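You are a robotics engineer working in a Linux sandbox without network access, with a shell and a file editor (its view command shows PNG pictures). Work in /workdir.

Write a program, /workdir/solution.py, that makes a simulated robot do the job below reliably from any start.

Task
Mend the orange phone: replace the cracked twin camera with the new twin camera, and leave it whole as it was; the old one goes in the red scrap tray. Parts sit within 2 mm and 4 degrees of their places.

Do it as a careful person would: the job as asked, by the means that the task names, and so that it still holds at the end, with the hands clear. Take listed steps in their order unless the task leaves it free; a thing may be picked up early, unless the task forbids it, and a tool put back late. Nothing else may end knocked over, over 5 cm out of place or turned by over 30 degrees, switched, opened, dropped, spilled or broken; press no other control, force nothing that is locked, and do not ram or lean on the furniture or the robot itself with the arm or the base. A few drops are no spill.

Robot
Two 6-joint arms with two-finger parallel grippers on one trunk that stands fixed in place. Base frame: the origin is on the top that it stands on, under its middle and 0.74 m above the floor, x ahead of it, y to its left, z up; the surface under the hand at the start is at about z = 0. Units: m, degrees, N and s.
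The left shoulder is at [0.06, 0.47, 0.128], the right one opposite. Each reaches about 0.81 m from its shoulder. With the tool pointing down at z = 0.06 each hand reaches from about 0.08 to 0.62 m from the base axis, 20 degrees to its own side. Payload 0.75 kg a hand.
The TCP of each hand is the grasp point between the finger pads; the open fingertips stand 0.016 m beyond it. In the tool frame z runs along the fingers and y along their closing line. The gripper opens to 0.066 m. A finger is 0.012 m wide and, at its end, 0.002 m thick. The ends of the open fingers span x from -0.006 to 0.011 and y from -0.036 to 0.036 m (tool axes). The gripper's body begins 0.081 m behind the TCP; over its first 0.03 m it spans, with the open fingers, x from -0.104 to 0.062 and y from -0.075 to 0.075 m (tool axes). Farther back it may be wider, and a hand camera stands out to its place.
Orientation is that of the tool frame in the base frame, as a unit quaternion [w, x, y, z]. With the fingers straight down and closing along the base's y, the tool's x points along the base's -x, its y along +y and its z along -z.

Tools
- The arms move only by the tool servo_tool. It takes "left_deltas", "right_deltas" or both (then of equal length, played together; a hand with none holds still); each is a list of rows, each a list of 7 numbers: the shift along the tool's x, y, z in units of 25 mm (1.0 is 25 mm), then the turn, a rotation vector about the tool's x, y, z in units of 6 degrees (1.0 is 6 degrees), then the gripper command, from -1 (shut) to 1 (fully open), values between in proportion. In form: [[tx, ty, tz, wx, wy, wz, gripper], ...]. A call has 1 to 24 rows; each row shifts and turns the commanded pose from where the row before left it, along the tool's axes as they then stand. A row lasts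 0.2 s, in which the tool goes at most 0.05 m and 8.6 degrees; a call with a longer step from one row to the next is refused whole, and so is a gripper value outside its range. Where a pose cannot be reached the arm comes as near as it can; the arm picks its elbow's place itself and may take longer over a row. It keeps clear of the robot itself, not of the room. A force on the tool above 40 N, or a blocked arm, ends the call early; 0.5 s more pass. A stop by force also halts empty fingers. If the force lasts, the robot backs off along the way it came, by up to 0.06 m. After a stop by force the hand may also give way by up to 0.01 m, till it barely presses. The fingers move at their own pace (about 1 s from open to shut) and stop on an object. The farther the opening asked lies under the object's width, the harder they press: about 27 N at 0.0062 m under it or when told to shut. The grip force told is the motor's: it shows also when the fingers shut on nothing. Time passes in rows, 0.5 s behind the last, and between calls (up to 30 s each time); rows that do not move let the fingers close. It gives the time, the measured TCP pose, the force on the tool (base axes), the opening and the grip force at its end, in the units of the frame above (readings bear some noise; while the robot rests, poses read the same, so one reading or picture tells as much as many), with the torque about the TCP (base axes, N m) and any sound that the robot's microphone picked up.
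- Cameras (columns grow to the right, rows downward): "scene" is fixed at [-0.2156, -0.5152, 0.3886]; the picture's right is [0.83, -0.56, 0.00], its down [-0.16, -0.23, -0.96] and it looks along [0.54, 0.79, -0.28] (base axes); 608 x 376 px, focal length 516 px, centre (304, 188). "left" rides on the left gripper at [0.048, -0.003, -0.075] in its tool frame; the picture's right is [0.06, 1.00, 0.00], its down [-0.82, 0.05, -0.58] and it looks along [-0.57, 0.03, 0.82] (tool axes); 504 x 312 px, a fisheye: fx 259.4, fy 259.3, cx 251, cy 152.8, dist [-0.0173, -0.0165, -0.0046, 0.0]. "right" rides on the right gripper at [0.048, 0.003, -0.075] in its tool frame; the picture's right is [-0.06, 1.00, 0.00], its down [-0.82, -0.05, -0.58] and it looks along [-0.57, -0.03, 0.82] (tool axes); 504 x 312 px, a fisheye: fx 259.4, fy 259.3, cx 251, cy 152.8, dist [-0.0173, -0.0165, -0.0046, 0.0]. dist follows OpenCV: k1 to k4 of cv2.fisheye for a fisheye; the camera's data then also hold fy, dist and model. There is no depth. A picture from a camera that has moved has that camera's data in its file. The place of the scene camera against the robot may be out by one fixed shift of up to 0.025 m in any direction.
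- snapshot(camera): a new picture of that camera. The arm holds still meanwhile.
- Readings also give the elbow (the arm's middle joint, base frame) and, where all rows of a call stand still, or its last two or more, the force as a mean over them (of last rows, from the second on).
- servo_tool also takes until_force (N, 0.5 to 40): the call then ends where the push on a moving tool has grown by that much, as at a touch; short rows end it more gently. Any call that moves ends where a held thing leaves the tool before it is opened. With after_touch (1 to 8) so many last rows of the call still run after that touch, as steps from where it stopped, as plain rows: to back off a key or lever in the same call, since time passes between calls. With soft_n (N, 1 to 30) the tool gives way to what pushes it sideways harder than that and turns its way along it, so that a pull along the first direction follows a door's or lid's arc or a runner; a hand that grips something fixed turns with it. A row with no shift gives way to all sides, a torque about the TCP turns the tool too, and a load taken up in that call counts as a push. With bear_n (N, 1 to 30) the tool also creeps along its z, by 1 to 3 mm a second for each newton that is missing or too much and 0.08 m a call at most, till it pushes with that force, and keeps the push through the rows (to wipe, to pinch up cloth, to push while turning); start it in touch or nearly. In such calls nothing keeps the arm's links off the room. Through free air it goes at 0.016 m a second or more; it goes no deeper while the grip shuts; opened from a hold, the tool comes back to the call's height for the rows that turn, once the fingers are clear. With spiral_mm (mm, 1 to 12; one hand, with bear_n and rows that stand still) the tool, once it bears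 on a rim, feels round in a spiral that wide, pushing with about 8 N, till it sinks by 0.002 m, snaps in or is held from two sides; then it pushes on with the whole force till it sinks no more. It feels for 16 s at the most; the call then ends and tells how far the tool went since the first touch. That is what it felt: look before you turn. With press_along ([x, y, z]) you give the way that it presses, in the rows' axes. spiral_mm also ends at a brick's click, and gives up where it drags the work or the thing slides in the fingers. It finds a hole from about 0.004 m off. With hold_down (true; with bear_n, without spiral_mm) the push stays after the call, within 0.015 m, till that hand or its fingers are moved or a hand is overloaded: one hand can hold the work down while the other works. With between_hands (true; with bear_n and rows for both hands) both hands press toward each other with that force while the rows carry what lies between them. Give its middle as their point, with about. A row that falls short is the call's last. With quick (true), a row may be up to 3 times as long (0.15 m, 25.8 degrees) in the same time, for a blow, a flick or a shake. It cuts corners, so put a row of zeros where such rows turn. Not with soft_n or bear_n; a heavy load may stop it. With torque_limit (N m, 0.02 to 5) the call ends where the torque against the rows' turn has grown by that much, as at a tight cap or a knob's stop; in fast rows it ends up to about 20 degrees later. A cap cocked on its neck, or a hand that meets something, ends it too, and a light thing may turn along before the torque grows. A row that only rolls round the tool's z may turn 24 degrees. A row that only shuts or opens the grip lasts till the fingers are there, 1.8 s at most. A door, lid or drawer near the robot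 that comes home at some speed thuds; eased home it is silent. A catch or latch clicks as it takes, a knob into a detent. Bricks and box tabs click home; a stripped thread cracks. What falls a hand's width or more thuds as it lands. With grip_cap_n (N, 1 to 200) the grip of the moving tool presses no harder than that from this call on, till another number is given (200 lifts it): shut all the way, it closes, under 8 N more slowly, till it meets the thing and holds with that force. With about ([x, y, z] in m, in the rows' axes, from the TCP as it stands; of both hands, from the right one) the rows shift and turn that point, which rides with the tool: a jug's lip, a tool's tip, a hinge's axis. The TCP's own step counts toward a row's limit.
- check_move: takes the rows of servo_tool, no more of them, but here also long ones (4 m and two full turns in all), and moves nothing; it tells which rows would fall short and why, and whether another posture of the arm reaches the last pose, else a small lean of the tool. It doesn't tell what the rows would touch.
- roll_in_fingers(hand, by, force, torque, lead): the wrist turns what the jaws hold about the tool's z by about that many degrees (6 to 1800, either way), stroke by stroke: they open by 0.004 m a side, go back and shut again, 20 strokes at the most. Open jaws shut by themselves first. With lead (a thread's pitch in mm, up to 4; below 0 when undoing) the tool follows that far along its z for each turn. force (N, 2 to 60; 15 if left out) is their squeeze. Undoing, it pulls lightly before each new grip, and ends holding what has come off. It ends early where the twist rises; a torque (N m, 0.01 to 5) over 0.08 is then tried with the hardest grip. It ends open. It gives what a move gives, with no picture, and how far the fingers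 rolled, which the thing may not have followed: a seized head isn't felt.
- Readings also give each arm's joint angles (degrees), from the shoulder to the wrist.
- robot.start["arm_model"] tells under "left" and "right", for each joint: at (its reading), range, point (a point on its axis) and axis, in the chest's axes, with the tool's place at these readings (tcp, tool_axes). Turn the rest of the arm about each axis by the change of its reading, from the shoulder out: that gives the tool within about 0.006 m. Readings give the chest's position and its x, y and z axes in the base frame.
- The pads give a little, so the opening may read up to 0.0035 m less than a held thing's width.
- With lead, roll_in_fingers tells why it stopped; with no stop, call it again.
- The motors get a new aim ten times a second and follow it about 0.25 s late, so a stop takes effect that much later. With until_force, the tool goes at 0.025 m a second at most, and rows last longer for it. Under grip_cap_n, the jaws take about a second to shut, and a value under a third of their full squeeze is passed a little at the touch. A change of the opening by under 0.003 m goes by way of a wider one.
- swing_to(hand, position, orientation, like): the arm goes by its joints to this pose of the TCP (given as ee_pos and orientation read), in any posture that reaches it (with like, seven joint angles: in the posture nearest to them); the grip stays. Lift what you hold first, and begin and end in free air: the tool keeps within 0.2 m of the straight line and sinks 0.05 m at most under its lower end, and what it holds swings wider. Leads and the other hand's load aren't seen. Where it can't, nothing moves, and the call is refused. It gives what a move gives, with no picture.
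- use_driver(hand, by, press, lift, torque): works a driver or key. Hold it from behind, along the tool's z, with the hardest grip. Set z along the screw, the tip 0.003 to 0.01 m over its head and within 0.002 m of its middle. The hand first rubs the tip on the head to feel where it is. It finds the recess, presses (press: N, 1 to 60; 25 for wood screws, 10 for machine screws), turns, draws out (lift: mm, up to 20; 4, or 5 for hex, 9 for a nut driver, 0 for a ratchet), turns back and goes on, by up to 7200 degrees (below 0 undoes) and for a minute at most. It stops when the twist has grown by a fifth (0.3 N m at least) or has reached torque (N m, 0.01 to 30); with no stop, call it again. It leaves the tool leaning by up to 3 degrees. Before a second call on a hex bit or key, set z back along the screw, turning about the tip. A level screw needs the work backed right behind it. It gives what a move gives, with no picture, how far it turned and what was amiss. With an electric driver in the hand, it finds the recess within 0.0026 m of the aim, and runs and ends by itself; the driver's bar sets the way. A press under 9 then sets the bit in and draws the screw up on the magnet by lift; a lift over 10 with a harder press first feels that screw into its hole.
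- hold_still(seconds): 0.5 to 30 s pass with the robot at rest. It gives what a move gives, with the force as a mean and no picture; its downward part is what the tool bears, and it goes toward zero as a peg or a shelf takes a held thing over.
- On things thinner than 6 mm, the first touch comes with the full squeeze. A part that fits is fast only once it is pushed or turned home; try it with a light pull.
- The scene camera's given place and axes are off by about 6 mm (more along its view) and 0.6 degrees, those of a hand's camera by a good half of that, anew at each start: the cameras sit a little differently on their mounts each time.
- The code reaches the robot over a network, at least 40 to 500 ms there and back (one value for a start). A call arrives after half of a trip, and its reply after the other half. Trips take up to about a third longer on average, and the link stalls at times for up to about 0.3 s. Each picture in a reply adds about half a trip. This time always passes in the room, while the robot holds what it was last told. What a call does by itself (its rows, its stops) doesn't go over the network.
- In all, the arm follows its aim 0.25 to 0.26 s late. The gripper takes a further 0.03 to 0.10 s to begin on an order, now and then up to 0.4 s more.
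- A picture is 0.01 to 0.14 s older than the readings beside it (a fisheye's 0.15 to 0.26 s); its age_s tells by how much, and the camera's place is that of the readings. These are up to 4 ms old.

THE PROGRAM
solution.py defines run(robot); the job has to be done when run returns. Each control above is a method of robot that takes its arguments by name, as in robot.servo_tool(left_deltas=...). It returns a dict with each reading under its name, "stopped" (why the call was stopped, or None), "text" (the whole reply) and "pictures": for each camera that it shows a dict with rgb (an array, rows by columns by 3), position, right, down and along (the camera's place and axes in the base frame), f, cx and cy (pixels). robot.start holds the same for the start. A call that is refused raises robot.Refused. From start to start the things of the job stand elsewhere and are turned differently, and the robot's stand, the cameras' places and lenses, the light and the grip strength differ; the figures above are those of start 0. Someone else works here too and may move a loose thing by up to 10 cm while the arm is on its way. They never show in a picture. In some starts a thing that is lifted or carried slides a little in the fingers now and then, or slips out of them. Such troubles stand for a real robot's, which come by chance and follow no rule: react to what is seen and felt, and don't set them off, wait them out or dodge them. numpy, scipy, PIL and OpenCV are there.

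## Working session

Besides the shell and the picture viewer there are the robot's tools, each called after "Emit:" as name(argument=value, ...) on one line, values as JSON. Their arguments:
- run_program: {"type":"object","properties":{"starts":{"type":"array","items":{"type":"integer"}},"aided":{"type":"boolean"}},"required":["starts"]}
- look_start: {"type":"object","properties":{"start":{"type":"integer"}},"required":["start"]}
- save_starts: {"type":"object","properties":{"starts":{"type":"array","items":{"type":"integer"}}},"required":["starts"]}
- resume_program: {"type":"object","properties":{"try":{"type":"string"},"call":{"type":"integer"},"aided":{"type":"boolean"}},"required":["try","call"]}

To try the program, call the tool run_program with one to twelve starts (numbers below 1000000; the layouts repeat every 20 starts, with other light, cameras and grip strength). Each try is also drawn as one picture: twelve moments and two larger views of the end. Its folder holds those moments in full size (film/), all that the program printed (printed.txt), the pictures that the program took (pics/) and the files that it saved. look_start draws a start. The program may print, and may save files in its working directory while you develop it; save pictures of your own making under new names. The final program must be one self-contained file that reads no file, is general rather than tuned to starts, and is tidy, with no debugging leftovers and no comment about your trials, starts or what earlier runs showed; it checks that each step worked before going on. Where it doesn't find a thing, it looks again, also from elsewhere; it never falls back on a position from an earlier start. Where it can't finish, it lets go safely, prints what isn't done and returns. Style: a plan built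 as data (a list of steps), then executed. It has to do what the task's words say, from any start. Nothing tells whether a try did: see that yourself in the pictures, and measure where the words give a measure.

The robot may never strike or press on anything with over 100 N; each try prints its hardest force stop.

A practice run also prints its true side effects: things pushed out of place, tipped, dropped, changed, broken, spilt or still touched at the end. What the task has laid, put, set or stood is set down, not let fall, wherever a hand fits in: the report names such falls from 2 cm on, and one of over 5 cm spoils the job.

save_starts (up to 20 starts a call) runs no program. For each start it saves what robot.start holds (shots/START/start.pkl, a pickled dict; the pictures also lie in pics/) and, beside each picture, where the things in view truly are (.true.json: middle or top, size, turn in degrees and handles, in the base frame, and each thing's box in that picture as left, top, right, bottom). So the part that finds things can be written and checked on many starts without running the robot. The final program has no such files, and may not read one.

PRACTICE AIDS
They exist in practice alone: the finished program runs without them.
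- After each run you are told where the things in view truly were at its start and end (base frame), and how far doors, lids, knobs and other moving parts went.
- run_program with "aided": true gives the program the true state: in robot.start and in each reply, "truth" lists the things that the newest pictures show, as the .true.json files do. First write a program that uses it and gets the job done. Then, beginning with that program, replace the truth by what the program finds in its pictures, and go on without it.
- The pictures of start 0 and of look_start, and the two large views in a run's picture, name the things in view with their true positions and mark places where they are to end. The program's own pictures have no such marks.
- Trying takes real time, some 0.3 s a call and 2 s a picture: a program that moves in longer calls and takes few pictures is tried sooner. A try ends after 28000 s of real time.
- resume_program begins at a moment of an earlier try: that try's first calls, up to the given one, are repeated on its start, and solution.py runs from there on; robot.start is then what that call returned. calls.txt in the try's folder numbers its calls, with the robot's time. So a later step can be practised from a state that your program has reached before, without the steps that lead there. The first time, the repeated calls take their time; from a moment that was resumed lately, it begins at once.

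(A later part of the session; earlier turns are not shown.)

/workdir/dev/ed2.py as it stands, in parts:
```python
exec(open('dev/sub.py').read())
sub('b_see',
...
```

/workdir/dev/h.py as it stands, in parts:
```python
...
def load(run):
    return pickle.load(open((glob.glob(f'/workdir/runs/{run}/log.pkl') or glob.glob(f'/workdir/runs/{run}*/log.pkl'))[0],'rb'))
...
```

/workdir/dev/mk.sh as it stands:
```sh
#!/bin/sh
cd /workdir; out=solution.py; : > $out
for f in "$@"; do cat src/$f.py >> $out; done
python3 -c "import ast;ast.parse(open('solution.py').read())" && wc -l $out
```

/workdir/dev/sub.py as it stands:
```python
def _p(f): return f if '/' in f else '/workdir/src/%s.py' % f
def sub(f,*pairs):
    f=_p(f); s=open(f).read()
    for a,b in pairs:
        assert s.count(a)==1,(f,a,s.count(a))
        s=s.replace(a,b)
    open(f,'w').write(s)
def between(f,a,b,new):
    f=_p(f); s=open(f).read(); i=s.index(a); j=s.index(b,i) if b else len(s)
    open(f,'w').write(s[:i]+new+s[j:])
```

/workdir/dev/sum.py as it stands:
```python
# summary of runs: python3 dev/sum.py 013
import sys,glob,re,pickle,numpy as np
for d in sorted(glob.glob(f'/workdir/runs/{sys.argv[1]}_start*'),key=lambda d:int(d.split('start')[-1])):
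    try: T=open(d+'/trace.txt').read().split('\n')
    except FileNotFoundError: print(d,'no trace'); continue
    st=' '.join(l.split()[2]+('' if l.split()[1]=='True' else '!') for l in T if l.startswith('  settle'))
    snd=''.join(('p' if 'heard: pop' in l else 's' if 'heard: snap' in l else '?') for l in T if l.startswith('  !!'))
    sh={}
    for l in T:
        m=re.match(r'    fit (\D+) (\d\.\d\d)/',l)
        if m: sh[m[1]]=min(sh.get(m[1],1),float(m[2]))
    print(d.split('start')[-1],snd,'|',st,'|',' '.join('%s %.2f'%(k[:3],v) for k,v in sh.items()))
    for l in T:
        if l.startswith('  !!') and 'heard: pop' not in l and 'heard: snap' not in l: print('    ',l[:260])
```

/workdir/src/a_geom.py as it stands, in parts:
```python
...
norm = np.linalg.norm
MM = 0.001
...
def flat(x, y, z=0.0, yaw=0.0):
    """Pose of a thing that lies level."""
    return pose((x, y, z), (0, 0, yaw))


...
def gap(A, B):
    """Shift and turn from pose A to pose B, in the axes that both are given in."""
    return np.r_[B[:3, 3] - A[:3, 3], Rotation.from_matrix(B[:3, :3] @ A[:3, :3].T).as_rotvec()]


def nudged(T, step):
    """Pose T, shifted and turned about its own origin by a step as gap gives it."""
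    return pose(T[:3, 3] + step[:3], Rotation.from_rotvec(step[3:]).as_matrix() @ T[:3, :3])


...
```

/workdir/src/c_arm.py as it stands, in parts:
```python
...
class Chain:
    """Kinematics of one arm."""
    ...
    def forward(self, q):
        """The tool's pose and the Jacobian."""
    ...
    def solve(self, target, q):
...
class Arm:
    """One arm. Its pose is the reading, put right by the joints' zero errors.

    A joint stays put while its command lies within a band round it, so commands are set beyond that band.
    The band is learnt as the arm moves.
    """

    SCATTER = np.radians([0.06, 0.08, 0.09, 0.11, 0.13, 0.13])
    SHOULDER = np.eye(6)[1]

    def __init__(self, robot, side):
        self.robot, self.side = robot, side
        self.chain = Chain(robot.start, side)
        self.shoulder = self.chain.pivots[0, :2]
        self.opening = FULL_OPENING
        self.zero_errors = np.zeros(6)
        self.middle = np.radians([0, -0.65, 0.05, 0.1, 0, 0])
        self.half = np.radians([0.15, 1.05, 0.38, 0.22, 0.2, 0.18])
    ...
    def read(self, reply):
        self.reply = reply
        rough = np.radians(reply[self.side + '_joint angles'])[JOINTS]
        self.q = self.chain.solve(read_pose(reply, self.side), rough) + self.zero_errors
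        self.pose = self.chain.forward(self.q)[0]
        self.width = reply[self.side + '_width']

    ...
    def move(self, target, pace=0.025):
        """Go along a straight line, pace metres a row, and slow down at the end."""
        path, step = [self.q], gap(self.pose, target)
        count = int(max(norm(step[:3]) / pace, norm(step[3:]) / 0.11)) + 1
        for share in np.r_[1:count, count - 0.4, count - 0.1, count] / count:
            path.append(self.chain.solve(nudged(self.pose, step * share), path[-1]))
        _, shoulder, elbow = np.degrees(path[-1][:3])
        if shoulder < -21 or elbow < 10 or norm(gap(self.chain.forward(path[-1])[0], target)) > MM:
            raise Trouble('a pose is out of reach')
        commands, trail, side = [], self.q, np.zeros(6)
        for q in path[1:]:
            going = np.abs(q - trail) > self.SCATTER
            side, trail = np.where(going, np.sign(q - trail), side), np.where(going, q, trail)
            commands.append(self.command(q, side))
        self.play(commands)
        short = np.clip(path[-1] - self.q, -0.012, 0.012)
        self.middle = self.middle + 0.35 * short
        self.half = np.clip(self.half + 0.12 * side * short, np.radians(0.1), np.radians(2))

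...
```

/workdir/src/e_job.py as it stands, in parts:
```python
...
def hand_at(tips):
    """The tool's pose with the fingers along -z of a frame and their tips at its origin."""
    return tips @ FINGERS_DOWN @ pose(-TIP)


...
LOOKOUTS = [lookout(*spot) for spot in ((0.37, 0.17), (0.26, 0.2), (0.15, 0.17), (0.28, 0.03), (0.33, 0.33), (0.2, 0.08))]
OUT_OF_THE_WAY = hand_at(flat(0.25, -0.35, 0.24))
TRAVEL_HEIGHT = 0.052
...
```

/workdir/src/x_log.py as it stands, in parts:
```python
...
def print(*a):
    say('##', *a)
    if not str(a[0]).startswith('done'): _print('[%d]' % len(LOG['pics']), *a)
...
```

Emit:
run_program(starts=[21,22,23,24,25,26,28,29,30,31,32,40], aided=true)

```text
start 21: the program ran to its end; ended at 17 s after 12 calls; force stops 0; side effects: none; picture: runs/015_start21/film.png
truly, at the start (base frame, m): new twin camera middle [0.18, 0.142, 0.019], turned -86.0 degrees; orange phone cover middle [0.35, 0.1, 0.031], turned -90.0 degrees; cracked twin camera middle [0.397, 0.1, 0.022], turned -90.0 degrees; scrap top [0.31, -0.055, 0.004], turned -90.0 degrees; red scrap tray middle [0.31, -0.055, 0.011], turned -90.0 degrees; camera leaflet middle [0.554, 0.094, 0.133], turned -93.0 degrees; camera rest middle [0.18, 0.142, 0.008], turned -86.0 degrees; front shell middle [0.395, -0.288, 0.019], turned -90.0 degrees; rubber keypad middle [0.27, -0.288, 0.017], turned -90.0 degrees; front parts board middle [0.35, -0.335, 0.008], turned -90.0 degrees; logic board middle [0.395, -0.382, 0.017], turned -90.0 degrees; small display middle [0.27, -0.382, 0.017], turned -90.0 degrees
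truly, at the end (base frame, m): new twin camera middle [0.18, 0.142, 0.019], turned -86.0 degrees; orange phone cover middle [0.35, 0.1, 0.031], turned -90.0 degrees; cracked twin camera middle [0.397, 0.1, 0.022], turned -90.0 degrees; scrap top [0.31, -0.055, 0.004], turned -90.0 degrees; red scrap tray middle [0.31, -0.055, 0.011], turned -90.0 degrees; camera leaflet middle [0.554, 0.094, 0.133], turned -93.0 degrees; camera rest middle [0.18, 0.142, 0.008], turned -86.0 degrees; front shell middle [0.395, -0.288, 0.019], turned -90.0 degrees; rubber keypad middle [0.27, -0.288, 0.017], turned -90.0 degrees; front parts board middle [0.35, -0.335, 0.008], turned -90.0 degrees; logic board middle [0.395, -0.382, 0.017], turned -90.0 degrees; small display middle [0.27, -0.382, 0.017], turned -90.0 degrees
[0] move the right hand out of the way: a pose is out of reach
[0] move the right hand out of the way: a pose is out of reach
[0] move the right hand out of the way: a pose is out of reach
[0] move the right hand out of the way: a pose is out of reach
[0] move the right hand out of the way: a pose is out of reach
[0] move the right hand out of the way: a pose is out of reach
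[0] NOT DONE: move the right hand out of the way; check the hand camera; find the things; take the cover off; take the bracket off; put the cracked camera in the scrap tray; put the new camera in; put the bracket back; put the cover back; clear the hand away
pics 0 calls 12 time 17.0

start 22: the program ran to its end; ended at 14 s after 12 calls; force stops 0; side effects: none; picture: runs/015_start22/film.png
truly, at the start (base frame, m): new twin camera middle [0.374, 0.226, 0.019], turned -118.0 degrees; orange phone cover middle [0.35, 0.1, 0.031], turned -90.0 degrees; cracked twin camera middle [0.397, 0.1, 0.022], turned -90.0 degrees; scrap top [0.31, -0.055, 0.004], turned -90.0 degrees; red scrap tray middle [0.31, -0.055, 0.011], turned -90.0 degrees; front shell middle [0.395, -0.288, 0.019], turned -90.0 degrees; rubber keypad middle [0.27, -0.288, 0.017], turned -90.0 degrees; camera leaflet middle [0.596, 0.084, 0.133], turned -97.0 degrees; camera rest middle [0.374, 0.226, 0.008], turned -118.0 degrees; front parts board middle [0.35, -0.335, 0.008], turned -90.0 degrees; logic board middle [0.395, -0.382, 0.017], turned -90.0 degrees; small display middle [0.27, -0.382, 0.017], turned -90.0 degrees
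truly, at the end (base frame, m): new twin camera middle [0.374, 0.226, 0.019], turned -118.0 degrees; orange phone cover middle [0.35, 0.1, 0.031], turned -90.0 degrees; cracked twin camera middle [0.397, 0.1, 0.022], turned -90.0 degrees; scrap top [0.31, -0.055, 0.004], turned -90.0 degrees; red scrap tray middle [0.31, -0.055, 0.011], turned -90.0 degrees; front shell middle [0.395, -0.288, 0.019], turned -90.0 degrees; rubber keypad middle [0.27, -0.288, 0.017], turned -90.0 degrees; camera leaflet middle [0.596, 0.084, 0.133], turned -97.0 degrees; camera rest middle [0.374, 0.226, 0.008], turned -118.0 degrees; front parts board middle [0.35, -0.335, 0.008], turned -90.0 degrees; logic board middle [0.395, -0.382, 0.017], turned -90.0 degrees; small display middle [0.27, -0.382, 0.017], turned -90.0 degrees
[0] move the right hand out of the way: a pose is out of reach
[0] move the right hand out of the way: a pose is out of reach
[0] move the right hand out of the way: a pose is out of reach
[0] move the right hand out of the way: a pose is out of reach
[0] move the right hand out of the way: a pose is out of reach
[0] move the right hand out of the way: a pose is out of reach
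[0] NOT DONE: move the right hand out of the way; check the hand camera; find the things; take the cover off; take the bracket off; put the cracked camera in the scrap tray; put the new camera in; put the bracket back; put the cover back; clear the hand away
pics 0 calls 12 time 13.8

start 23: the program ran to its end; ended at 17 s after 12 calls; force stops 0; side effects: none; picture: runs/015_start23/film.png
truly, at the start (base frame, m): new twin camera middle [0.167, 0.175, 0.019], turned -54.0 degrees; orange phone cover middle [0.35, 0.1, 0.031], turned -90.0 degrees; cracked twin camera middle [0.397, 0.1, 0.022], turned -90.0 degrees; scrap top [0.31, -0.055, 0.004], turned -90.0 degrees; red scrap tray middle [0.31, -0.055, 0.011], turned -90.0 degrees; camera rest middle [0.167, 0.175, 0.008], turned -54.0 degrees; camera leaflet middle [0.61, 0.093, 0.133], turned -92.0 degrees; rubber keypad middle [0.27, -0.288, 0.017], turned -90.0 degrees; front shell middle [0.395, -0.288, 0.019], turned -90.0 degrees; front parts board middle [0.35, -0.335, 0.008], turned -90.0 degrees; small display middle [0.27, -0.382, 0.017], turned -90.0 degrees; logic board middle [0.395, -0.382, 0.017], turned -90.0 degrees
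truly, at the end (base frame, m): new twin camera middle [0.167, 0.175, 0.019], turned -54.0 degrees; orange phone cover middle [0.35, 0.1, 0.031], turned -90.0 degrees; cracked twin camera middle [0.397, 0.1, 0.022], turned -90.0 degrees; scrap top [0.31, -0.055, 0.004], turned -90.0 degrees; red scrap tray middle [0.31, -0.055, 0.011], turned -90.0 degrees; camera rest middle [0.167, 0.175, 0.008], turned -54.0 degrees; camera leaflet middle [0.61, 0.093, 0.133], turned -92.0 degrees; rubber keypad middle [0.27, -0.288, 0.017], turned -90.0 degrees; front shell middle [0.395, -0.288, 0.019], turned -90.0 degrees; front parts board middle [0.35, -0.335, 0.008], turned -90.0 degrees; small display middle [0.27, -0.382, 0.017], turned -90.0 degrees; logic board middle [0.395, -0.382, 0.017], turned -90.0 degrees
[0] move the right hand out of the way: a pose is out of reach
[0] move the right hand out of the way: a pose is out of reach
[0] move the right hand out of the way: a pose is out of reach
[0] move the right hand out of the way: a pose is out of reach
[0] move the right hand out of the way: a pose is out of reach
[0] move the right hand out of the way: a pose is out of reach
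[0] NOT DONE: move the right hand out of the way; check the hand camera; find the things; take the cover off; take the bracket off; put the cracked camera in the scrap tray; put the new camera in; put the bracket back; put the cover back; clear the hand away
pics 0 calls 12 time 16.3

start 24: the program ran to its end; ended at 13 s after 12 calls; force stops 0; side effects: none; picture: runs/015_start24/film.png
truly, at the start (base frame, m): new twin camera middle [0.398, 0.281, 0.019], turned -72.0 degrees; orange phone cover middle [0.35, 0.1, 0.031], turned -90.0 degrees; cracked twin camera middle [0.397, 0.1, 0.022], turned -90.0 degrees; scrap top [0.31, -0.055, 0.004], turned -90.0 degrees; red scrap tray middle [0.31, -0.055, 0.011], turned -90.0 degrees; camera leaflet middle [0.597, 0.087, 0.133], turned -84.0 degrees; front shell middle [0.395, -0.288, 0.019], turned -90.0 degrees; rubber keypad middle [0.27, -0.288, 0.017], turned -90.0 degrees; camera rest middle [0.398, 0.281, 0.008], turned -72.0 degrees; front parts board middle [0.35, -0.335, 0.008], turned -90.0 degrees; logic board middle [0.395, -0.382, 0.017], turned -90.0 degrees; small display middle [0.27, -0.382, 0.017], turned -90.0 degrees
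truly, at the end (base frame, m): new twin camera middle [0.398, 0.281, 0.019], turned -72.0 degrees; orange phone cover middle [0.35, 0.1, 0.031], turned -90.0 degrees; cracked twin camera middle [0.397, 0.1, 0.022], turned -90.0 degrees; scrap top [0.31, -0.055, 0.004], turned -90.0 degrees; red scrap tray middle [0.31, -0.055, 0.011], turned -90.0 degrees; camera leaflet middle [0.597, 0.087, 0.133], turned -84.0 degrees; front shell middle [0.395, -0.288, 0.019], turned -90.0 degrees; rubber keypad middle [0.27, -0.288, 0.017], turned -90.0 degrees; camera rest middle [0.398, 0.281, 0.008], turned -72.0 degrees; front parts board middle [0.35, -0.335, 0.008], turned -90.0 degrees; logic board middle [0.395, -0.382, 0.017], turned -90.0 degrees; small display middle [0.27, -0.382, 0.017], turned -90.0 degrees
[0] move the right hand out of the way: a pose is out of reach
[0] move the right hand out of the way: a pose is out of reach
[0] move the right hand out of the way: a pose is out of reach
[0] move the right hand out of the way: a pose is out of reach
[0] move the right hand out of the way: a pose is out of reach
[0] move the right hand out of the way: a pose is out of reach
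[0] NOT DONE: move the right hand out of the way; check the hand camera; find the things; take the cover off; take the bracket off; put the cracked camera in the scrap tray; put the new camera in; put the bracket back; put the cover back; clear the hand away
pics 0 calls 12 time 13.0

start 25: the program ran to its end; ended at 14 s after 12 calls; force stops 0; side effects: none; picture: runs/015_start25/film.png
truly, at the start (base frame, m): new twin camera middle [0.369, 0.282, 0.019], turned -71.0 degrees; orange phone cover middle [0.35, 0.1, 0.031], turned -90.0 degrees; cracked twin camera middle [0.397, 0.1, 0.022], turned -90.0 degrees; scrap top [0.31, -0.055, 0.004], turned -90.0 degrees; red scrap tray middle [0.31, -0.055, 0.011], turned -90.0 degrees; camera rest middle [0.369, 0.282, 0.008], turned -71.0 degrees; camera leaflet middle [0.572, 0.196, 0.133], turned -83.0 degrees; rubber keypad middle [0.27, -0.288, 0.017], turned -90.0 degrees; front shell middle [0.395, -0.288, 0.019], turned -90.0 degrees; front parts board middle [0.35, -0.335, 0.008], turned -90.0 degrees; small display middle [0.27, -0.382, 0.017], turned -90.0 degrees; logic board middle [0.395, -0.382, 0.017], turned -90.0 degrees
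truly, at the end (base frame, m): new twin camera middle [0.369, 0.282, 0.019], turned -71.0 degrees; orange phone cover middle [0.35, 0.1, 0.031], turned -90.0 degrees; cracked twin camera middle [0.397, 0.1, 0.022], turned -90.0 degrees; scrap top [0.31, -0.055, 0.004], turned -90.0 degrees; red scrap tray middle [0.31, -0.055, 0.011], turned -90.0 degrees; camera rest middle [0.369, 0.282, 0.008], turned -71.0 degrees; camera leaflet middle [0.572, 0.196, 0.133], turned -83.0 degrees; rubber keypad middle [0.27, -0.288, 0.017], turned -90.0 degrees; front shell middle [0.395, -0.288, 0.019], turned -90.0 degrees; front parts board middle [0.35, -0.335, 0.008], turned -90.0 degrees; small display middle [0.27, -0.382, 0.017], turned -90.0 degrees; logic board middle [0.395, -0.382, 0.017], turned -90.0 degrees
[0] move the right hand out of the way: a pose is out of reach
[0] move the right hand out of the way: a pose is out of reach
[0] move the right hand out of the way: a pose is out of reach
[0] move the right hand out of the way: a pose is out of reach
[0] move the right hand out of the way: a pose is out of reach
[0] move the right hand out of the way: a pose is out of reach
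[0] NOT DONE: move the right hand out of the way; check the hand camera; find the things; take the cover off; take the bracket off; put the cracked camera in the scrap tray; put the new camera in; put the bracket back; put the cover back; clear the hand away
pics 0 calls 12 time 13.4

start 26: the program ran to its end; ended at 14 s after 12 calls; force stops 0; side effects: none; picture: runs/015_start26/film.png
truly, at the start (base frame, m): new twin camera middle [0.401, 0.312, 0.019], turned -77.0 degrees; orange phone cover middle [0.35, 0.2, 0.031], turned -90.0 degrees; cracked twin camera middle [0.397, 0.2, 0.022], turned -90.0 degrees; scrap top [0.31, 0.045, 0.004], turned -90.0 degrees; slim battery middle [0.27, -0.547, 0.018], turned -90.0 degrees; keypad phone leaflet middle [0.609, -0.42, 0.133], turned -90.0 degrees; rear parts board middle [0.35, -0.605, 0.008], turned -90.0 degrees; logic board middle [0.395, -0.282, 0.017], turned -90.0 degrees; small display middle [0.27, -0.282, 0.017], turned -90.0 degrees; front parts board middle [0.35, -0.235, 0.008], turned -90.0 degrees; camera rest middle [0.401, 0.312, 0.008], turned -77.0 degrees; front shell middle [0.395, -0.188, 0.019], turned -90.0 degrees; rubber keypad middle [0.27, -0.188, 0.017], turned -90.0 degrees; camera leaflet middle [0.588, 0.191, 0.133], turned -90.0 degrees
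truly, at the end (base frame, m): new twin camera middle [0.401, 0.312, 0.019], turned -77.0 degrees; orange phone cover middle [0.35, 0.2, 0.031], turned -90.0 degrees; cracked twin camera middle [0.397, 0.2, 0.022], turned -90.0 degrees; scrap top [0.31, 0.045, 0.004], turned -90.0 degrees; slim battery middle [0.27, -0.547, 0.018], turned -90.0 degrees; keypad phone leaflet middle [0.609, -0.42, 0.133], turned -90.0 degrees; rear parts board middle [0.35, -0.605, 0.008], turned -90.0 degrees; logic board middle [0.395, -0.282, 0.017], turned -90.0 degrees; small display middle [0.27, -0.282, 0.017], turned -90.0 degrees; front parts board middle [0.35, -0.235, 0.008], turned -90.0 degrees; camera rest middle [0.401, 0.312, 0.008], turned -77.0 degrees; front shell middle [0.395, -0.188, 0.019], turned -90.0 degrees; rubber keypad middle [0.27, -0.188, 0.017], turned -90.0 degrees; camera leaflet middle [0.588, 0.191, 0.133], turned -90.0 degrees
[0] move the right hand out of the way: a pose is out of reach
[0] move the right hand out of the way: a pose is out of reach
[0] move the right hand out of the way: a pose is out of reach
[0] move the right hand out of the way: a pose is out of reach
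[0] move the right hand out of the way: a pose is out of reach
[0] move the right hand out of the way: a pose is out of reach
[0] NOT DONE: move the right hand out of the way; check the hand camera; find the things; take the cover off; take the bracket off; put the cracked camera in the scrap tray; put the new camera in; put the bracket back; put the cover back; clear the hand away
pics 0 calls 12 time 14.0

start 28: the program ran to its end; ended at 14 s after 12 calls; force stops 0; side effects: none; picture: runs/015_start28/film.png
truly, at the start (base frame, m): new twin camera middle [0.28, 0.216, 0.019], turned -115.0 degrees; orange phone cover middle [0.35, 0.1, 0.031], turned -90.0 degrees; cracked twin camera middle [0.397, 0.1, 0.022], turned -90.0 degrees; scrap top [0.31, -0.055, 0.004], turned -90.0 degrees; red scrap tray middle [0.31, -0.055, 0.011], turned -90.0 degrees; front shell middle [0.395, -0.288, 0.019], turned -90.0 degrees; rubber keypad middle [0.27, -0.288, 0.017], turned -90.0 degrees; camera rest middle [0.28, 0.216, 0.008], turned -115.0 degrees; front parts board middle [0.35, -0.335, 0.008], turned -90.0 degrees; camera leaflet middle [0.596, 0.125, 0.133], turned -86.0 degrees; logic board middle [0.395, -0.382, 0.017], turned -90.0 degrees; small display middle [0.27, -0.382, 0.017], turned -90.0 degrees
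truly, at the end (base frame, m): new twin camera middle [0.28, 0.216, 0.019], turned -115.0 degrees; orange phone cover middle [0.35, 0.1, 0.031], turned -90.0 degrees; cracked twin camera middle [0.397, 0.1, 0.022], turned -90.0 degrees; scrap top [0.31, -0.055, 0.004], turned -90.0 degrees; red scrap tray middle [0.31, -0.055, 0.011], turned -90.0 degrees; front shell middle [0.395, -0.288, 0.019], turned -90.0 degrees; rubber keypad middle [0.27, -0.288, 0.017], turned -90.0 degrees; camera rest middle [0.28, 0.216, 0.008], turned -115.0 degrees; front parts board middle [0.35, -0.335, 0.008], turned -90.0 degrees; camera leaflet middle [0.596, 0.125, 0.133], turned -86.0 degrees; logic board middle [0.395, -0.382, 0.017], turned -90.0 degrees; small display middle [0.27, -0.382, 0.017], turned -90.0 degrees
[0] move the right hand out of the way: a pose is out of reach
[0] move the right hand out of the way: a pose is out of reach
[0] move the right hand out of the way: a pose is out of reach
[0] move the right hand out of the way: a pose is out of reach
[0] move the right hand out of the way: a pose is out of reach
[0] move the right hand out of the way: a pose is out of reach
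[0] NOT DONE: move the right hand out of the way; check the hand camera; find the things; take the cover off; take the bracket off; put the cracked camera in the scrap tray; put the new camera in; put the bracket back; put the cover back; clear the hand away
pics 0 calls 12 time 14.3

start 29: the program ran to its end; ended at 13 s after 12 calls; force stops 0; side effects: none; picture: runs/015_start29/film.png
truly, at the start (base frame, m): new twin camera middle [0.175, 0.178, 0.019], turned -81.0 degrees; orange phone cover middle [0.35, 0.1, 0.031], turned -90.0 degrees; cracked twin camera middle [0.397, 0.1, 0.022], turned -90.0 degrees; scrap top [0.31, -0.055, 0.004], turned -90.0 degrees; red scrap tray middle [0.31, -0.055, 0.011], turned -90.0 degrees; camera rest middle [0.175, 0.178, 0.008], turned -81.0 degrees; front shell middle [0.395, -0.288, 0.019], turned -90.0 degrees; rubber keypad middle [0.27, -0.288, 0.017], turned -90.0 degrees; camera leaflet middle [0.574, 0.197, 0.133], turned -89.0 degrees; front parts board middle [0.35, -0.335, 0.008], turned -90.0 degrees; logic board middle [0.395, -0.382, 0.017], turned -90.0 degrees; small display middle [0.27, -0.382, 0.017], turned -90.0 degrees
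truly, at the end (base frame, m): new twin camera middle [0.175, 0.178, 0.019], turned -81.0 degrees; orange phone cover middle [0.35, 0.1, 0.031], turned -90.0 degrees; cracked twin camera middle [0.397, 0.1, 0.022], turned -90.0 degrees; scrap top [0.31, -0.055, 0.004], turned -90.0 degrees; red scrap tray middle [0.31, -0.055, 0.011], turned -90.0 degrees; camera rest middle [0.175, 0.178, 0.008], turned -81.0 degrees; front shell middle [0.395, -0.288, 0.019], turned -90.0 degrees; rubber keypad middle [0.27, -0.288, 0.017], turned -90.0 degrees; camera leaflet middle [0.574, 0.197, 0.133], turned -89.0 degrees; front parts board middle [0.35, -0.335, 0.008], turned -90.0 degrees; logic board middle [0.395, -0.382, 0.017], turned -90.0 degrees; small display middle [0.27, -0.382, 0.017], turned -90.0 degrees
[0] move the right hand out of the way: a pose is out of reach
[0] move the right hand out of the way: a pose is out of reach
[0] move the right hand out of the way: a pose is out of reach
[0] move the right hand out of the way: a pose is out of reach
[0] move the right hand out of the way: a pose is out of reach
[0] move the right hand out of the way: a pose is out of reach
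[0] NOT DONE: move the right hand out of the way; check the hand camera; find the things; take the cover off; take the bracket off; put the cracked camera in the scrap tray; put the new camera in; put the bracket back; put the cover back; clear the hand away
pics 0 calls 12 time 13.0

start 30: the program ran to its end; ended at 15 s after 12 calls; force stops 0; side effects: none; picture: runs/015_start30/film.png
truly, at the start (base frame, m): new twin camera middle [0.097, 0.201, 0.019], turned -121.0 degrees; camera bracket middle [0.297, 0.15, 0.024], turned -90.0 degrees; orange phone cover middle [0.25, 0.15, 0.031], turned -90.0 degrees; cracked twin camera middle [0.297, 0.15, 0.022], turned -90.0 degrees; keypad phone leaflet middle [0.509, -0.47, 0.133], turned -90.0 degrees; logic board middle [0.295, -0.332, 0.017], turned -90.0 degrees; camera leaflet middle [0.482, 0.162, 0.133], turned -78.0 degrees; front parts board middle [0.25, -0.285, 0.008], turned -90.0 degrees; rear parts board middle [0.25, -0.655, 0.008], turned -90.0 degrees; front shell middle [0.295, -0.238, 0.019], turned -90.0 degrees; slim battery middle [0.17, -0.597, 0.018], turned -90.0 degrees; small display middle [0.17, -0.332, 0.017], turned -90.0 degrees; rubber keypad middle [0.17, -0.238, 0.017], turned -90.0 degrees; camera rest middle [0.097, 0.201, 0.008], turned -121.0 degrees
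truly, at the end (base frame, m): new twin camera middle [0.097, 0.201, 0.019], turned -121.0 degrees; camera bracket middle [0.297, 0.15, 0.024], turned -90.0 degrees; orange phone cover middle [0.25, 0.15, 0.031], turned -90.0 degrees; cracked twin camera middle [0.297, 0.15, 0.022], turned -90.0 degrees; keypad phone leaflet middle [0.509, -0.47, 0.133], turned -90.0 degrees; logic board middle [0.295, -0.332, 0.017], turned -90.0 degrees; camera leaflet middle [0.482, 0.162, 0.133], turned -78.0 degrees; front parts board middle [0.25, -0.285, 0.008], turned -90.0 degrees; rear parts board middle [0.25, -0.655, 0.008], turned -90.0 degrees; front shell middle [0.295, -0.238, 0.019], turned -90.0 degrees; slim battery middle [0.17, -0.597, 0.018], turned -90.0 degrees; small display middle [0.17, -0.332, 0.017], turned -90.0 degrees; rubber keypad middle [0.17, -0.238, 0.017], turned -90.0 degrees; camera rest middle [0.097, 0.201, 0.008], turned -121.0 degrees
[0] move the right hand out of the way: a pose is out of reach
[0] move the right hand out of the way: a pose is out of reach
[0] move the right hand out of the way: a pose is out of reach
[0] move the right hand out of the way: a pose is out of reach
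[0] move the right hand out of the way: a pose is out of reach
[0] move the right hand out of the way: a pose is out of reach
[0] NOT DONE: move the right hand out of the way; check the hand camera; find the things; take the cover off; take the bracket off; put the cracked camera in the scrap tray; put the new camera in; put the bracket back; put the cover back; clear the hand away
pics 0 calls 12 time 15.1

start 31: the program ran to its end; ended at 13 s after 12 calls; force stops 0; side effects: none; picture: runs/015_start31/film.png
truly, at the start (base frame, m): new twin camera middle [0.17, 0.119, 0.019], turned -64.0 degrees; orange phone cover middle [0.35, 0.1, 0.031], turned -90.0 degrees; cracked twin camera middle [0.397, 0.1, 0.022], turned -90.0 degrees; scrap top [0.31, -0.055, 0.004], turned -90.0 degrees; red scrap tray middle [0.31, -0.055, 0.011], turned -90.0 degrees; front shell middle [0.395, -0.288, 0.019], turned -90.0 degrees; rubber keypad middle [0.27, -0.288, 0.017], turned -90.0 degrees; front parts board middle [0.35, -0.335, 0.008], turned -90.0 degrees; camera rest middle [0.17, 0.119, 0.008], turned -64.0 degrees; logic board middle [0.395, -0.382, 0.017], turned -90.0 degrees; small display middle [0.27, -0.382, 0.017], turned -90.0 degrees; camera leaflet middle [0.594, 0.208, 0.133], turned -82.0 degrees
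truly, at the end (base frame, m): new twin camera middle [0.17, 0.119, 0.019], turned -64.0 degrees; orange phone cover middle [0.35, 0.1, 0.031], turned -90.0 degrees; cracked twin camera middle [0.397, 0.1, 0.022], turned -90.0 degrees; scrap top [0.31, -0.055, 0.004], turned -90.0 degrees; red scrap tray middle [0.31, -0.055, 0.011], turned -90.0 degrees; front shell middle [0.395, -0.288, 0.019], turned -90.0 degrees; rubber keypad middle [0.27, -0.288, 0.017], turned -90.0 degrees; front parts board middle [0.35, -0.335, 0.008], turned -90.0 degrees; camera rest middle [0.17, 0.119, 0.008], turned -64.0 degrees; logic board middle [0.395, -0.382, 0.017], turned -90.0 degrees; small display middle [0.27, -0.382, 0.017], turned -90.0 degrees; camera leaflet middle [0.594, 0.208, 0.133], turned -82.0 degrees
[0] move the right hand out of the way: a pose is out of reach
[0] move the right hand out of the way: a pose is out of reach
[0] move the right hand out of the way: a pose is out of reach
[0] move the right hand out of the way: a pose is out of reach
[0] move the right hand out of the way: a pose is out of reach
[0] move the right hand out of the way: a pose is out of reach
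[0] NOT DONE: move the right hand out of the way; check the hand camera; find the things; take the cover off; take the bracket off; put the cracked camera in the scrap tray; put the new camera in; put the bracket back; put the cover back; clear the hand away
pics 0 calls 12 time 13.3

start 32: the program ran to its end; ended at 15 s after 12 calls; force stops 0; side effects: none; picture: runs/015_start32/film.png
truly, at the start (base frame, m): new twin camera middle [0.288, 0.256, 0.019], turned -92.0 degrees; orange phone cover middle [0.3, 0.1, 0.031], turned -90.0 degrees; cracked twin camera middle [0.347, 0.1, 0.022], turned -90.0 degrees; scrap top [0.26, -0.055, 0.004], turned -90.0 degrees; red scrap tray middle [0.26, -0.055, 0.011], turned -90.0 degrees; camera leaflet middle [0.496, 0.037, 0.133], turned -88.0 degrees; camera rest middle [0.288, 0.256, 0.008], turned -92.0 degrees; front shell middle [0.345, -0.288, 0.019], turned -90.0 degrees; rubber keypad middle [0.22, -0.288, 0.017], turned -90.0 degrees; front parts board middle [0.3, -0.335, 0.008], turned -90.0 degrees; logic board middle [0.345, -0.382, 0.017], turned -90.0 degrees; small display middle [0.22, -0.382, 0.017], turned -90.0 degrees
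truly, at the end (base frame, m): new twin camera middle [0.288, 0.256, 0.019], turned -92.0 degrees; orange phone cover middle [0.3, 0.1, 0.031], turned -90.0 degrees; cracked twin camera middle [0.347, 0.1, 0.022], turned -90.0 degrees; scrap top [0.26, -0.055, 0.004], turned -90.0 degrees; red scrap tray middle [0.26, -0.055, 0.011], turned -90.0 degrees; camera leaflet middle [0.496, 0.037, 0.133], turned -88.0 degrees; camera rest middle [0.288, 0.256, 0.008], turned -92.0 degrees; front shell middle [0.345, -0.288, 0.019], turned -90.0 degrees; rubber keypad middle [0.22, -0.288, 0.017], turned -90.0 degrees; front parts board middle [0.3, -0.335, 0.008], turned -90.0 degrees; logic board middle [0.345, -0.382, 0.017], turned -90.0 degrees; small display middle [0.22, -0.382, 0.017], turned -90.0 degrees
[0] move the right hand out of the way: a pose is out of reach
[0] move the right hand out of the way: a pose is out of reach
[0] move the right hand out of the way: a pose is out of reach
[0] move the right hand out of the way: a pose is out of reach
[0] move the right hand out of the way: a pose is out of reach
[0] move the right hand out of the way: a pose is out of reach
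[0] NOT DONE: move the right hand out of the way; check the hand camera; find the things; take the cover off; take the bracket off; put the cracked camera in the scrap tray; put the new camera in; put the bracket back; put the cover back; clear the hand away
pics 0 calls 12 time 14.9

start 40: the program ran to its end; ended at 14 s after 12 calls; force stops 0; side effects: none; picture: runs/015_start40/film.png
truly, at the start (base frame, m): new twin camera middle [0.19, 0.245, 0.019], turned -65.0 degrees; orange phone cover middle [0.35, 0.1, 0.031], turned -90.0 degrees; cracked twin camera middle [0.397, 0.1, 0.022], turned -90.0 degrees; scrap top [0.31, -0.055, 0.004], turned -90.0 degrees; red scrap tray middle [0.31, -0.055, 0.011], turned -90.0 degrees; camera rest middle [0.19, 0.245, 0.008], turned -65.0 degrees; camera leaflet middle [0.576, 0.083, 0.133], turned -89.0 degrees; rubber keypad middle [0.27, -0.288, 0.017], turned -90.0 degrees; front shell middle [0.395, -0.288, 0.019], turned -90.0 degrees; front parts board middle [0.35, -0.335, 0.008], turned -90.0 degrees; small display middle [0.27, -0.382, 0.017], turned -90.0 degrees; logic board middle [0.395, -0.382, 0.017], turned -90.0 degrees
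truly, at the end (base frame, m): new twin camera middle [0.19, 0.245, 0.019], turned -65.0 degrees; orange phone cover middle [0.35, 0.1, 0.031], turned -90.0 degrees; cracked twin camera middle [0.397, 0.1, 0.022], turned -90.0 degrees; scrap top [0.31, -0.055, 0.004], turned -90.0 degrees; red scrap tray middle [0.31, -0.055, 0.011], turned -90.0 degrees; camera rest middle [0.19, 0.245, 0.008], turned -65.0 degrees; camera leaflet middle [0.576, 0.083, 0.133], turned -89.0 degrees; rubber keypad middle [0.27, -0.288, 0.017], turned -90.0 degrees; front shell middle [0.395, -0.288, 0.019], turned -90.0 degrees; front parts board middle [0.35, -0.335, 0.008], turned -90.0 degrees; small display middle [0.27, -0.382, 0.017], turned -90.0 degrees; logic board middle [0.395, -0.382, 0.017], turned -90.0 degrees
[0] move the right hand out of the way: a pose is out of reach
[0] move the right hand out of the way: a pose is out of reach
[0] move the right hand out of the way: a pose is out of reach
[0] move the right hand out of the way: a pose is out of reach
[0] move the right hand out of the way: a pose is out of reach
[0] move the right hand out of the way: a pose is out of reach
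[0] NOT DONE: move the right hand out of the way; check the hand camera; find the things; take the cover off; take the bracket off; put the cracked camera in the scrap tray; put the new camera in; put the bracket back; put the cover back; clear the hand away
pics 0 calls 12 time 14.0
```

```bash
cd /workdir; cat > dev/t3.py <<'E'
exec(open('/workdir/dev/h.py').read())
for s in range(20):
    st=pickle.load(open(f'shots/{s}/start.pkl','rb')); out=[]
    for side,Ts in (('right',[OUT_OF_THE_WAY,hand_at(flat(.33,-.40,.24))]),('left',LOOKOUTS)):
        ch=Chain(st,side)
        for T in Ts:
            q=ch.zero.copy(); A=ch.forward(q)[0]
            for k in np.linspace(0,1,22): q=ch.solve(nudged(A,gap(A,T)*k),q)
            out.append('%4.0f/%3.0f%s'%(*np.degrees(q[1:3]),'!' if norm(gap(ch.forward(q)[0],T))>1e-3 else ''))
    print(s,*out,st['left_joint angles'][1],st['left_ee_pos'],st['right_ee_pos'])
E
python3 dev/t3.py
```

```text
0  -25/109  -15/100   27/ 56    5/ 89   -3/ 98   42/ 31    3/ 92   17/ 72 -0.4 [0.336, 0.2501, 0.2675] [0.3488, -0.0616, 0.2161]
1  -25/109  -15/100   27/ 56    5/ 89   -3/ 98   42/ 31    3/ 92   17/ 72 0.9 [0.293, 0.1993, 0.2825] [0.2823, -0.0665, 0.2691]
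2  -25/109  -15/100   27/ 56    5/ 89   -3/ 98   42/ 31    3/ 92   17/ 72 -4.2 [0.2722, 0.2272, 0.3193] [0.352, -0.042, 0.2162]
3  -25/109  -15/100   27/ 56    5/ 89   -3/ 99   42/ 31    3/ 92   17/ 72 -1.4 [0.334, 0.2522, 0.2476] [0.3516, -0.04, 0.2157]
4  -25/109  -15/100   27/ 56    5/ 89   -3/ 98   42/ 31    3/ 92   17/ 72 -8.7 [0.3039, 0.2886, 0.3023] [0.3504, -0.0517, 0.2166]
5  -25/109  -15/100   27/ 56    5/ 89   -3/ 99   42/ 31    3/ 92   17/ 72 1.1 [0.3409, 0.2435, 0.2683] [0.3468, -0.0717, 0.217]
6  -25/109  -15/100   27/ 56    5/ 89   -3/ 99   41/ 31    3/ 92   17/ 72 -11.4 [0.2886, 0.304, 0.3261] [0.3957, -0.4696, 0.2049]
7  -25/109  -15/100   27/ 56    5/ 89   -3/ 99   42/ 31    3/ 92   17/ 72 4.9 [0.4364, 0.4069, 0.2466] [0.2909, 0.0038, 0.2192]
8  -25/109  -15/100   27/ 56    5/ 89   -3/ 99   42/ 31    3/ 92   17/ 72 -3.7 [0.3558, 0.3074, 0.2188] [0.2889, -0.0221, 0.2163]
9  -25/109  -15/100   27/ 56    5/ 89   -3/ 98   42/ 31    3/ 92   17/ 72 -4.1 [0.32, 0.2699, 0.3032] [0.3495, -0.0572, 0.2165]
10  -25/109  -15/100   27/ 56    5/ 89   -3/ 99   42/ 31    3/ 92   17/ 72 -22.5 [0.288, 0.4367, 0.3] [0.3957, -0.4697, 0.2039]
11  -25/109  -14/100   27/ 56    5/ 89   -3/ 98   42/ 31    3/ 92   17/ 72 3.7 [0.3009, 0.1873, 0.279] [0.3521, -0.0415, 0.2158]
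12  -25/109  -15/100   27/ 56    5/ 89   -3/ 99   42/ 31    3/ 92   17/ 72 -2.5 [0.3638, 0.3077, 0.2417] [0.35, -0.0577, 0.2159]
13  -25/109  -15/100   27/ 56    5/ 89   -3/ 98   42/ 31    3/ 92   17/ 72 1.3 [0.2948, 0.1967, 0.276] [0.3461, -0.0746, 0.2166]
14  -25/109  -15/100   27/ 56    5/ 89   -3/ 99   42/ 31    3/ 92   17/ 72 -17.6 [0.3052, 0.3743, 0.2618] [0.3959, -0.47, 0.2043]
15  -25/109  -15/100   27/ 56    5/ 89   -3/ 99   42/ 31    3/ 92   17/ 72 -4.0 [0.3199, 0.2705, 0.3022] [0.3528, -0.0311, 0.2157]
16  -25/109  -15/100   27/ 56    5/ 89   -3/ 98   42/ 31    3/ 92   17/ 72 -1.3 [0.3646, 0.3007, 0.2674] [0.2896, -0.0138, 0.2157]
17  -25/109  -15/100   27/ 56    5/ 89   -3/ 98   42/ 31    3/ 92   17/ 72 -2.4 [0.3812, 0.3461, 0.2188] [0.3959, -0.4699, 0.2043]
18  -25/109  -15/100   27/ 56    5/ 89   -3/ 99   42/ 31    3/ 92   17/ 72 -16.9 [0.2923, 0.3398, 0.2654] [0.3957, -0.4695, 0.2043]
19  -25/109  -14/100   27/ 56    5/ 88   -3/ 98   42/ 31    3/ 92   17/ 72 -9.7 [0.3506, 0.372, 0.244] [0.2896, -0.0109, 0.2155]
```

```bash
cd /workdir; python3 - <<'E'
exec(open('dev/sub.py').read())
sub('e_job',('flat(0.25, -0.35, 0.24)','flat(0.33, -0.4, 0.24)'))
sub('c_arm',('''        _, shoulder, elbow = np.degrees(path[-1][:3])
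        if shoulder < -21 or elbow < 10 or norm(gap(self.chain.forward(path[-1])[0], target)) > MM:
''','''        strained = path[-1] < np.minimum(self.LEAST, self.q - 0.01)
        if strained.any() or norm(gap(self.chain.forward(path[-1])[0], target)) > MM:
'''),
('''    SHOULDER = np.eye(6)[1]
''','''    LEAST = np.radians([-170, -21, 10, -170, -100, -170])    # the upper arm may not lean far back, nor the elbow stretch
    SHOULDER = np.eye(6)[1]
'''))
E
dev/mk.sh a_geom b_see c_arm d_shapes e_job x_log
```

```text
1184 solution.py
```

Emit:
run_program(starts=[30], aided=true)

```text
start 30: the program ran to its end; ended at 228 s after 166 calls; force stops 0; side effects: none; picture: runs/016_start30/film.png
truly, at the start (base frame, m): new twin camera middle [0.097, 0.201, 0.019], turned -121.0 degrees; camera bracket middle [0.297, 0.15, 0.024], turned -90.0 degrees; orange phone cover middle [0.25, 0.15, 0.031], turned -90.0 degrees; cracked twin camera middle [0.297, 0.15, 0.022], turned -90.0 degrees; keypad phone leaflet middle [0.509, -0.47, 0.133], turned -90.0 degrees; logic board middle [0.295, -0.332, 0.017], turned -90.0 degrees; camera leaflet middle [0.482, 0.162, 0.133], turned -78.0 degrees; front parts board middle [0.25, -0.285, 0.008], turned -90.0 degrees; rear parts board middle [0.25, -0.655, 0.008], turned -90.0 degrees; front shell middle [0.295, -0.238, 0.019], turned -90.0 degrees; slim battery middle [0.17, -0.597, 0.018], turned -90.0 degrees; small display middle [0.17, -0.332, 0.017], turned -90.0 degrees; rubber keypad middle [0.17, -0.238, 0.017], turned -90.0 degrees; camera rest middle [0.097, 0.201, 0.008], turned -121.0 degrees
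truly, at the end (base frame, m): new twin camera middle [0.297, 0.15, 0.022], turned -90.0 degrees; camera bracket middle [0.297, 0.15, 0.024], turned -90.0 degrees; orange phone cover middle [0.25, 0.15, 0.031], turned -90.0 degrees; cracked twin camera middle [0.21, -0.007, 0.008], turned -90.0 degrees; scrap top [0.21, -0.007, 0.004], turned -90.0 degrees; camera leaflet middle [0.482, 0.162, 0.133], turned -78.0 degrees; logic board middle [0.295, -0.332, 0.017], turned -90.0 degrees; keypad phone leaflet middle [0.509, -0.47, 0.133], turned -90.0 degrees; camera rest middle [0.097, 0.201, 0.008], turned -121.0 degrees; front parts board middle [0.25, -0.285, 0.008], turned -90.0 degrees; red scrap tray middle [0.21, -0.007, 0.011], turned -90.0 degrees; front shell middle [0.295, -0.238, 0.019], turned -90.0 degrees; small display middle [0.17, -0.332, 0.017], turned -90.0 degrees; rubber keypad middle [0.17, -0.238, 0.017], turned -90.0 degrees; slim battery middle [0.17, -0.597, 0.018], turned -90.0 degrees; rear parts board middle [0.25, -0.655, 0.008], turned -90.0 degrees
pics 54 calls 111 time 228.3
```

```bash
cd /workdir; ls runs | tail -3; wc -l solution.py; python3 dev/sum.py 016; grep -n "mount share" runs/016_start30/trace.txt; grep -n -A22 "^2[0-9] seat.pick t" runs/016_start30/trace.txt | cut -c1-170
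```

```text
015_start32
015_start40
016_start30
1184 solution.py
30 ppss | 0 3 0 0 0 4 0 8 3 0 0 3 5 0 1 1 3 1 | pho 0.83 cov 0.93 bra 0.77 cra 0.55 tra 1.00 res 0.97 new 0.54
3:    mount share 0.94
101:27 seat.pick t=135 tips [ 98.62 200.1   24.46] w 29.0 Fz -8.3
102-    truth new twin camera [97, 199, 24] -120.0 1
103-    fit new camera 1.00/59 [ 0.18  0.   -0.15  0.04  0.02 -0.09] home [ 2.07 -1.07  4.67 -0.93 -0.55  0.16]
104-28 seat.approach t=140 tips [299.34 153.91  43.  ] w 29.0 Fz -1.1
105-    truth new twin camera [297, 149, 44] -90.0 1
106-    fit new camera 0.93/55 [-0.02  0.    0.08  0.02 -0.01 -0.04] home [ 0.62 -0.63 21.13 -0.37 -0.04 -0.13]
107-    fit phone 0.98/164 [ 0.15  0.17  0.35 -0.04  0.25 -0.15] 
108-29 seat.line_up.measure t=142 tips [298.53 154.07  29.01] w 29.0 Fz 6.2
109-    truth new twin camera [296, 150, 30] -90.0 0
110-    fit new camera 0.73/43 [ 0.13  0.   -0.33  0.01  0.02 -0.02] home [-0.03 -0.61  6.97 -0.48  0.1   0.02]
111-    fit phone 0.94/142 [ 0.07 -0.23  0.21  0.02  0.23 -0.03] 
112-  settle True 3
113-30 seat.line_up.measure t=146 tips [299.06 153.76  27.03] w 29.0 Fz 0.5
114-    truth new twin camera [297, 149, 28] -90.0 1
115-    fit new camera 0.68/40 [ 0.01  0.    0.05  0.01 -0.   -0.02] home [ 0.44 -0.63  5.17 -0.29  0.34 -0.09]
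116-    fit phone 0.91/138 [-0.16  0.36  0.52  0.11  0.4   0.07] 
117-  settle True 0
118-31 seat.line_up.measure t=146 tips [299.06 153.76  27.03] w 29.0 Fz 0.5
119-    fit new camera 0.68/40 [-0.02  0.    0.05  0.   -0.01 -0.01] home [ 0.52 -1.01  5.05 -0.38  0.17 -0.18]
120-    fit phone 0.95/145 [-0.    0.09  0.49  0.1   0.39 -0.02] 
121-32 seat.press_home.measure t=150 tips [298.63 154.16  22.08] w 29.0 Fz 5.6
122-    truth new twin camera [297, 150, 22] -90.0 1
123-    fit new camera 0.54/32 [ 0.02  0.   -0.11  0.    0.   -0.01] home [ 0.13 -0.67  0.   -0.02  0.53 -0.07]
```

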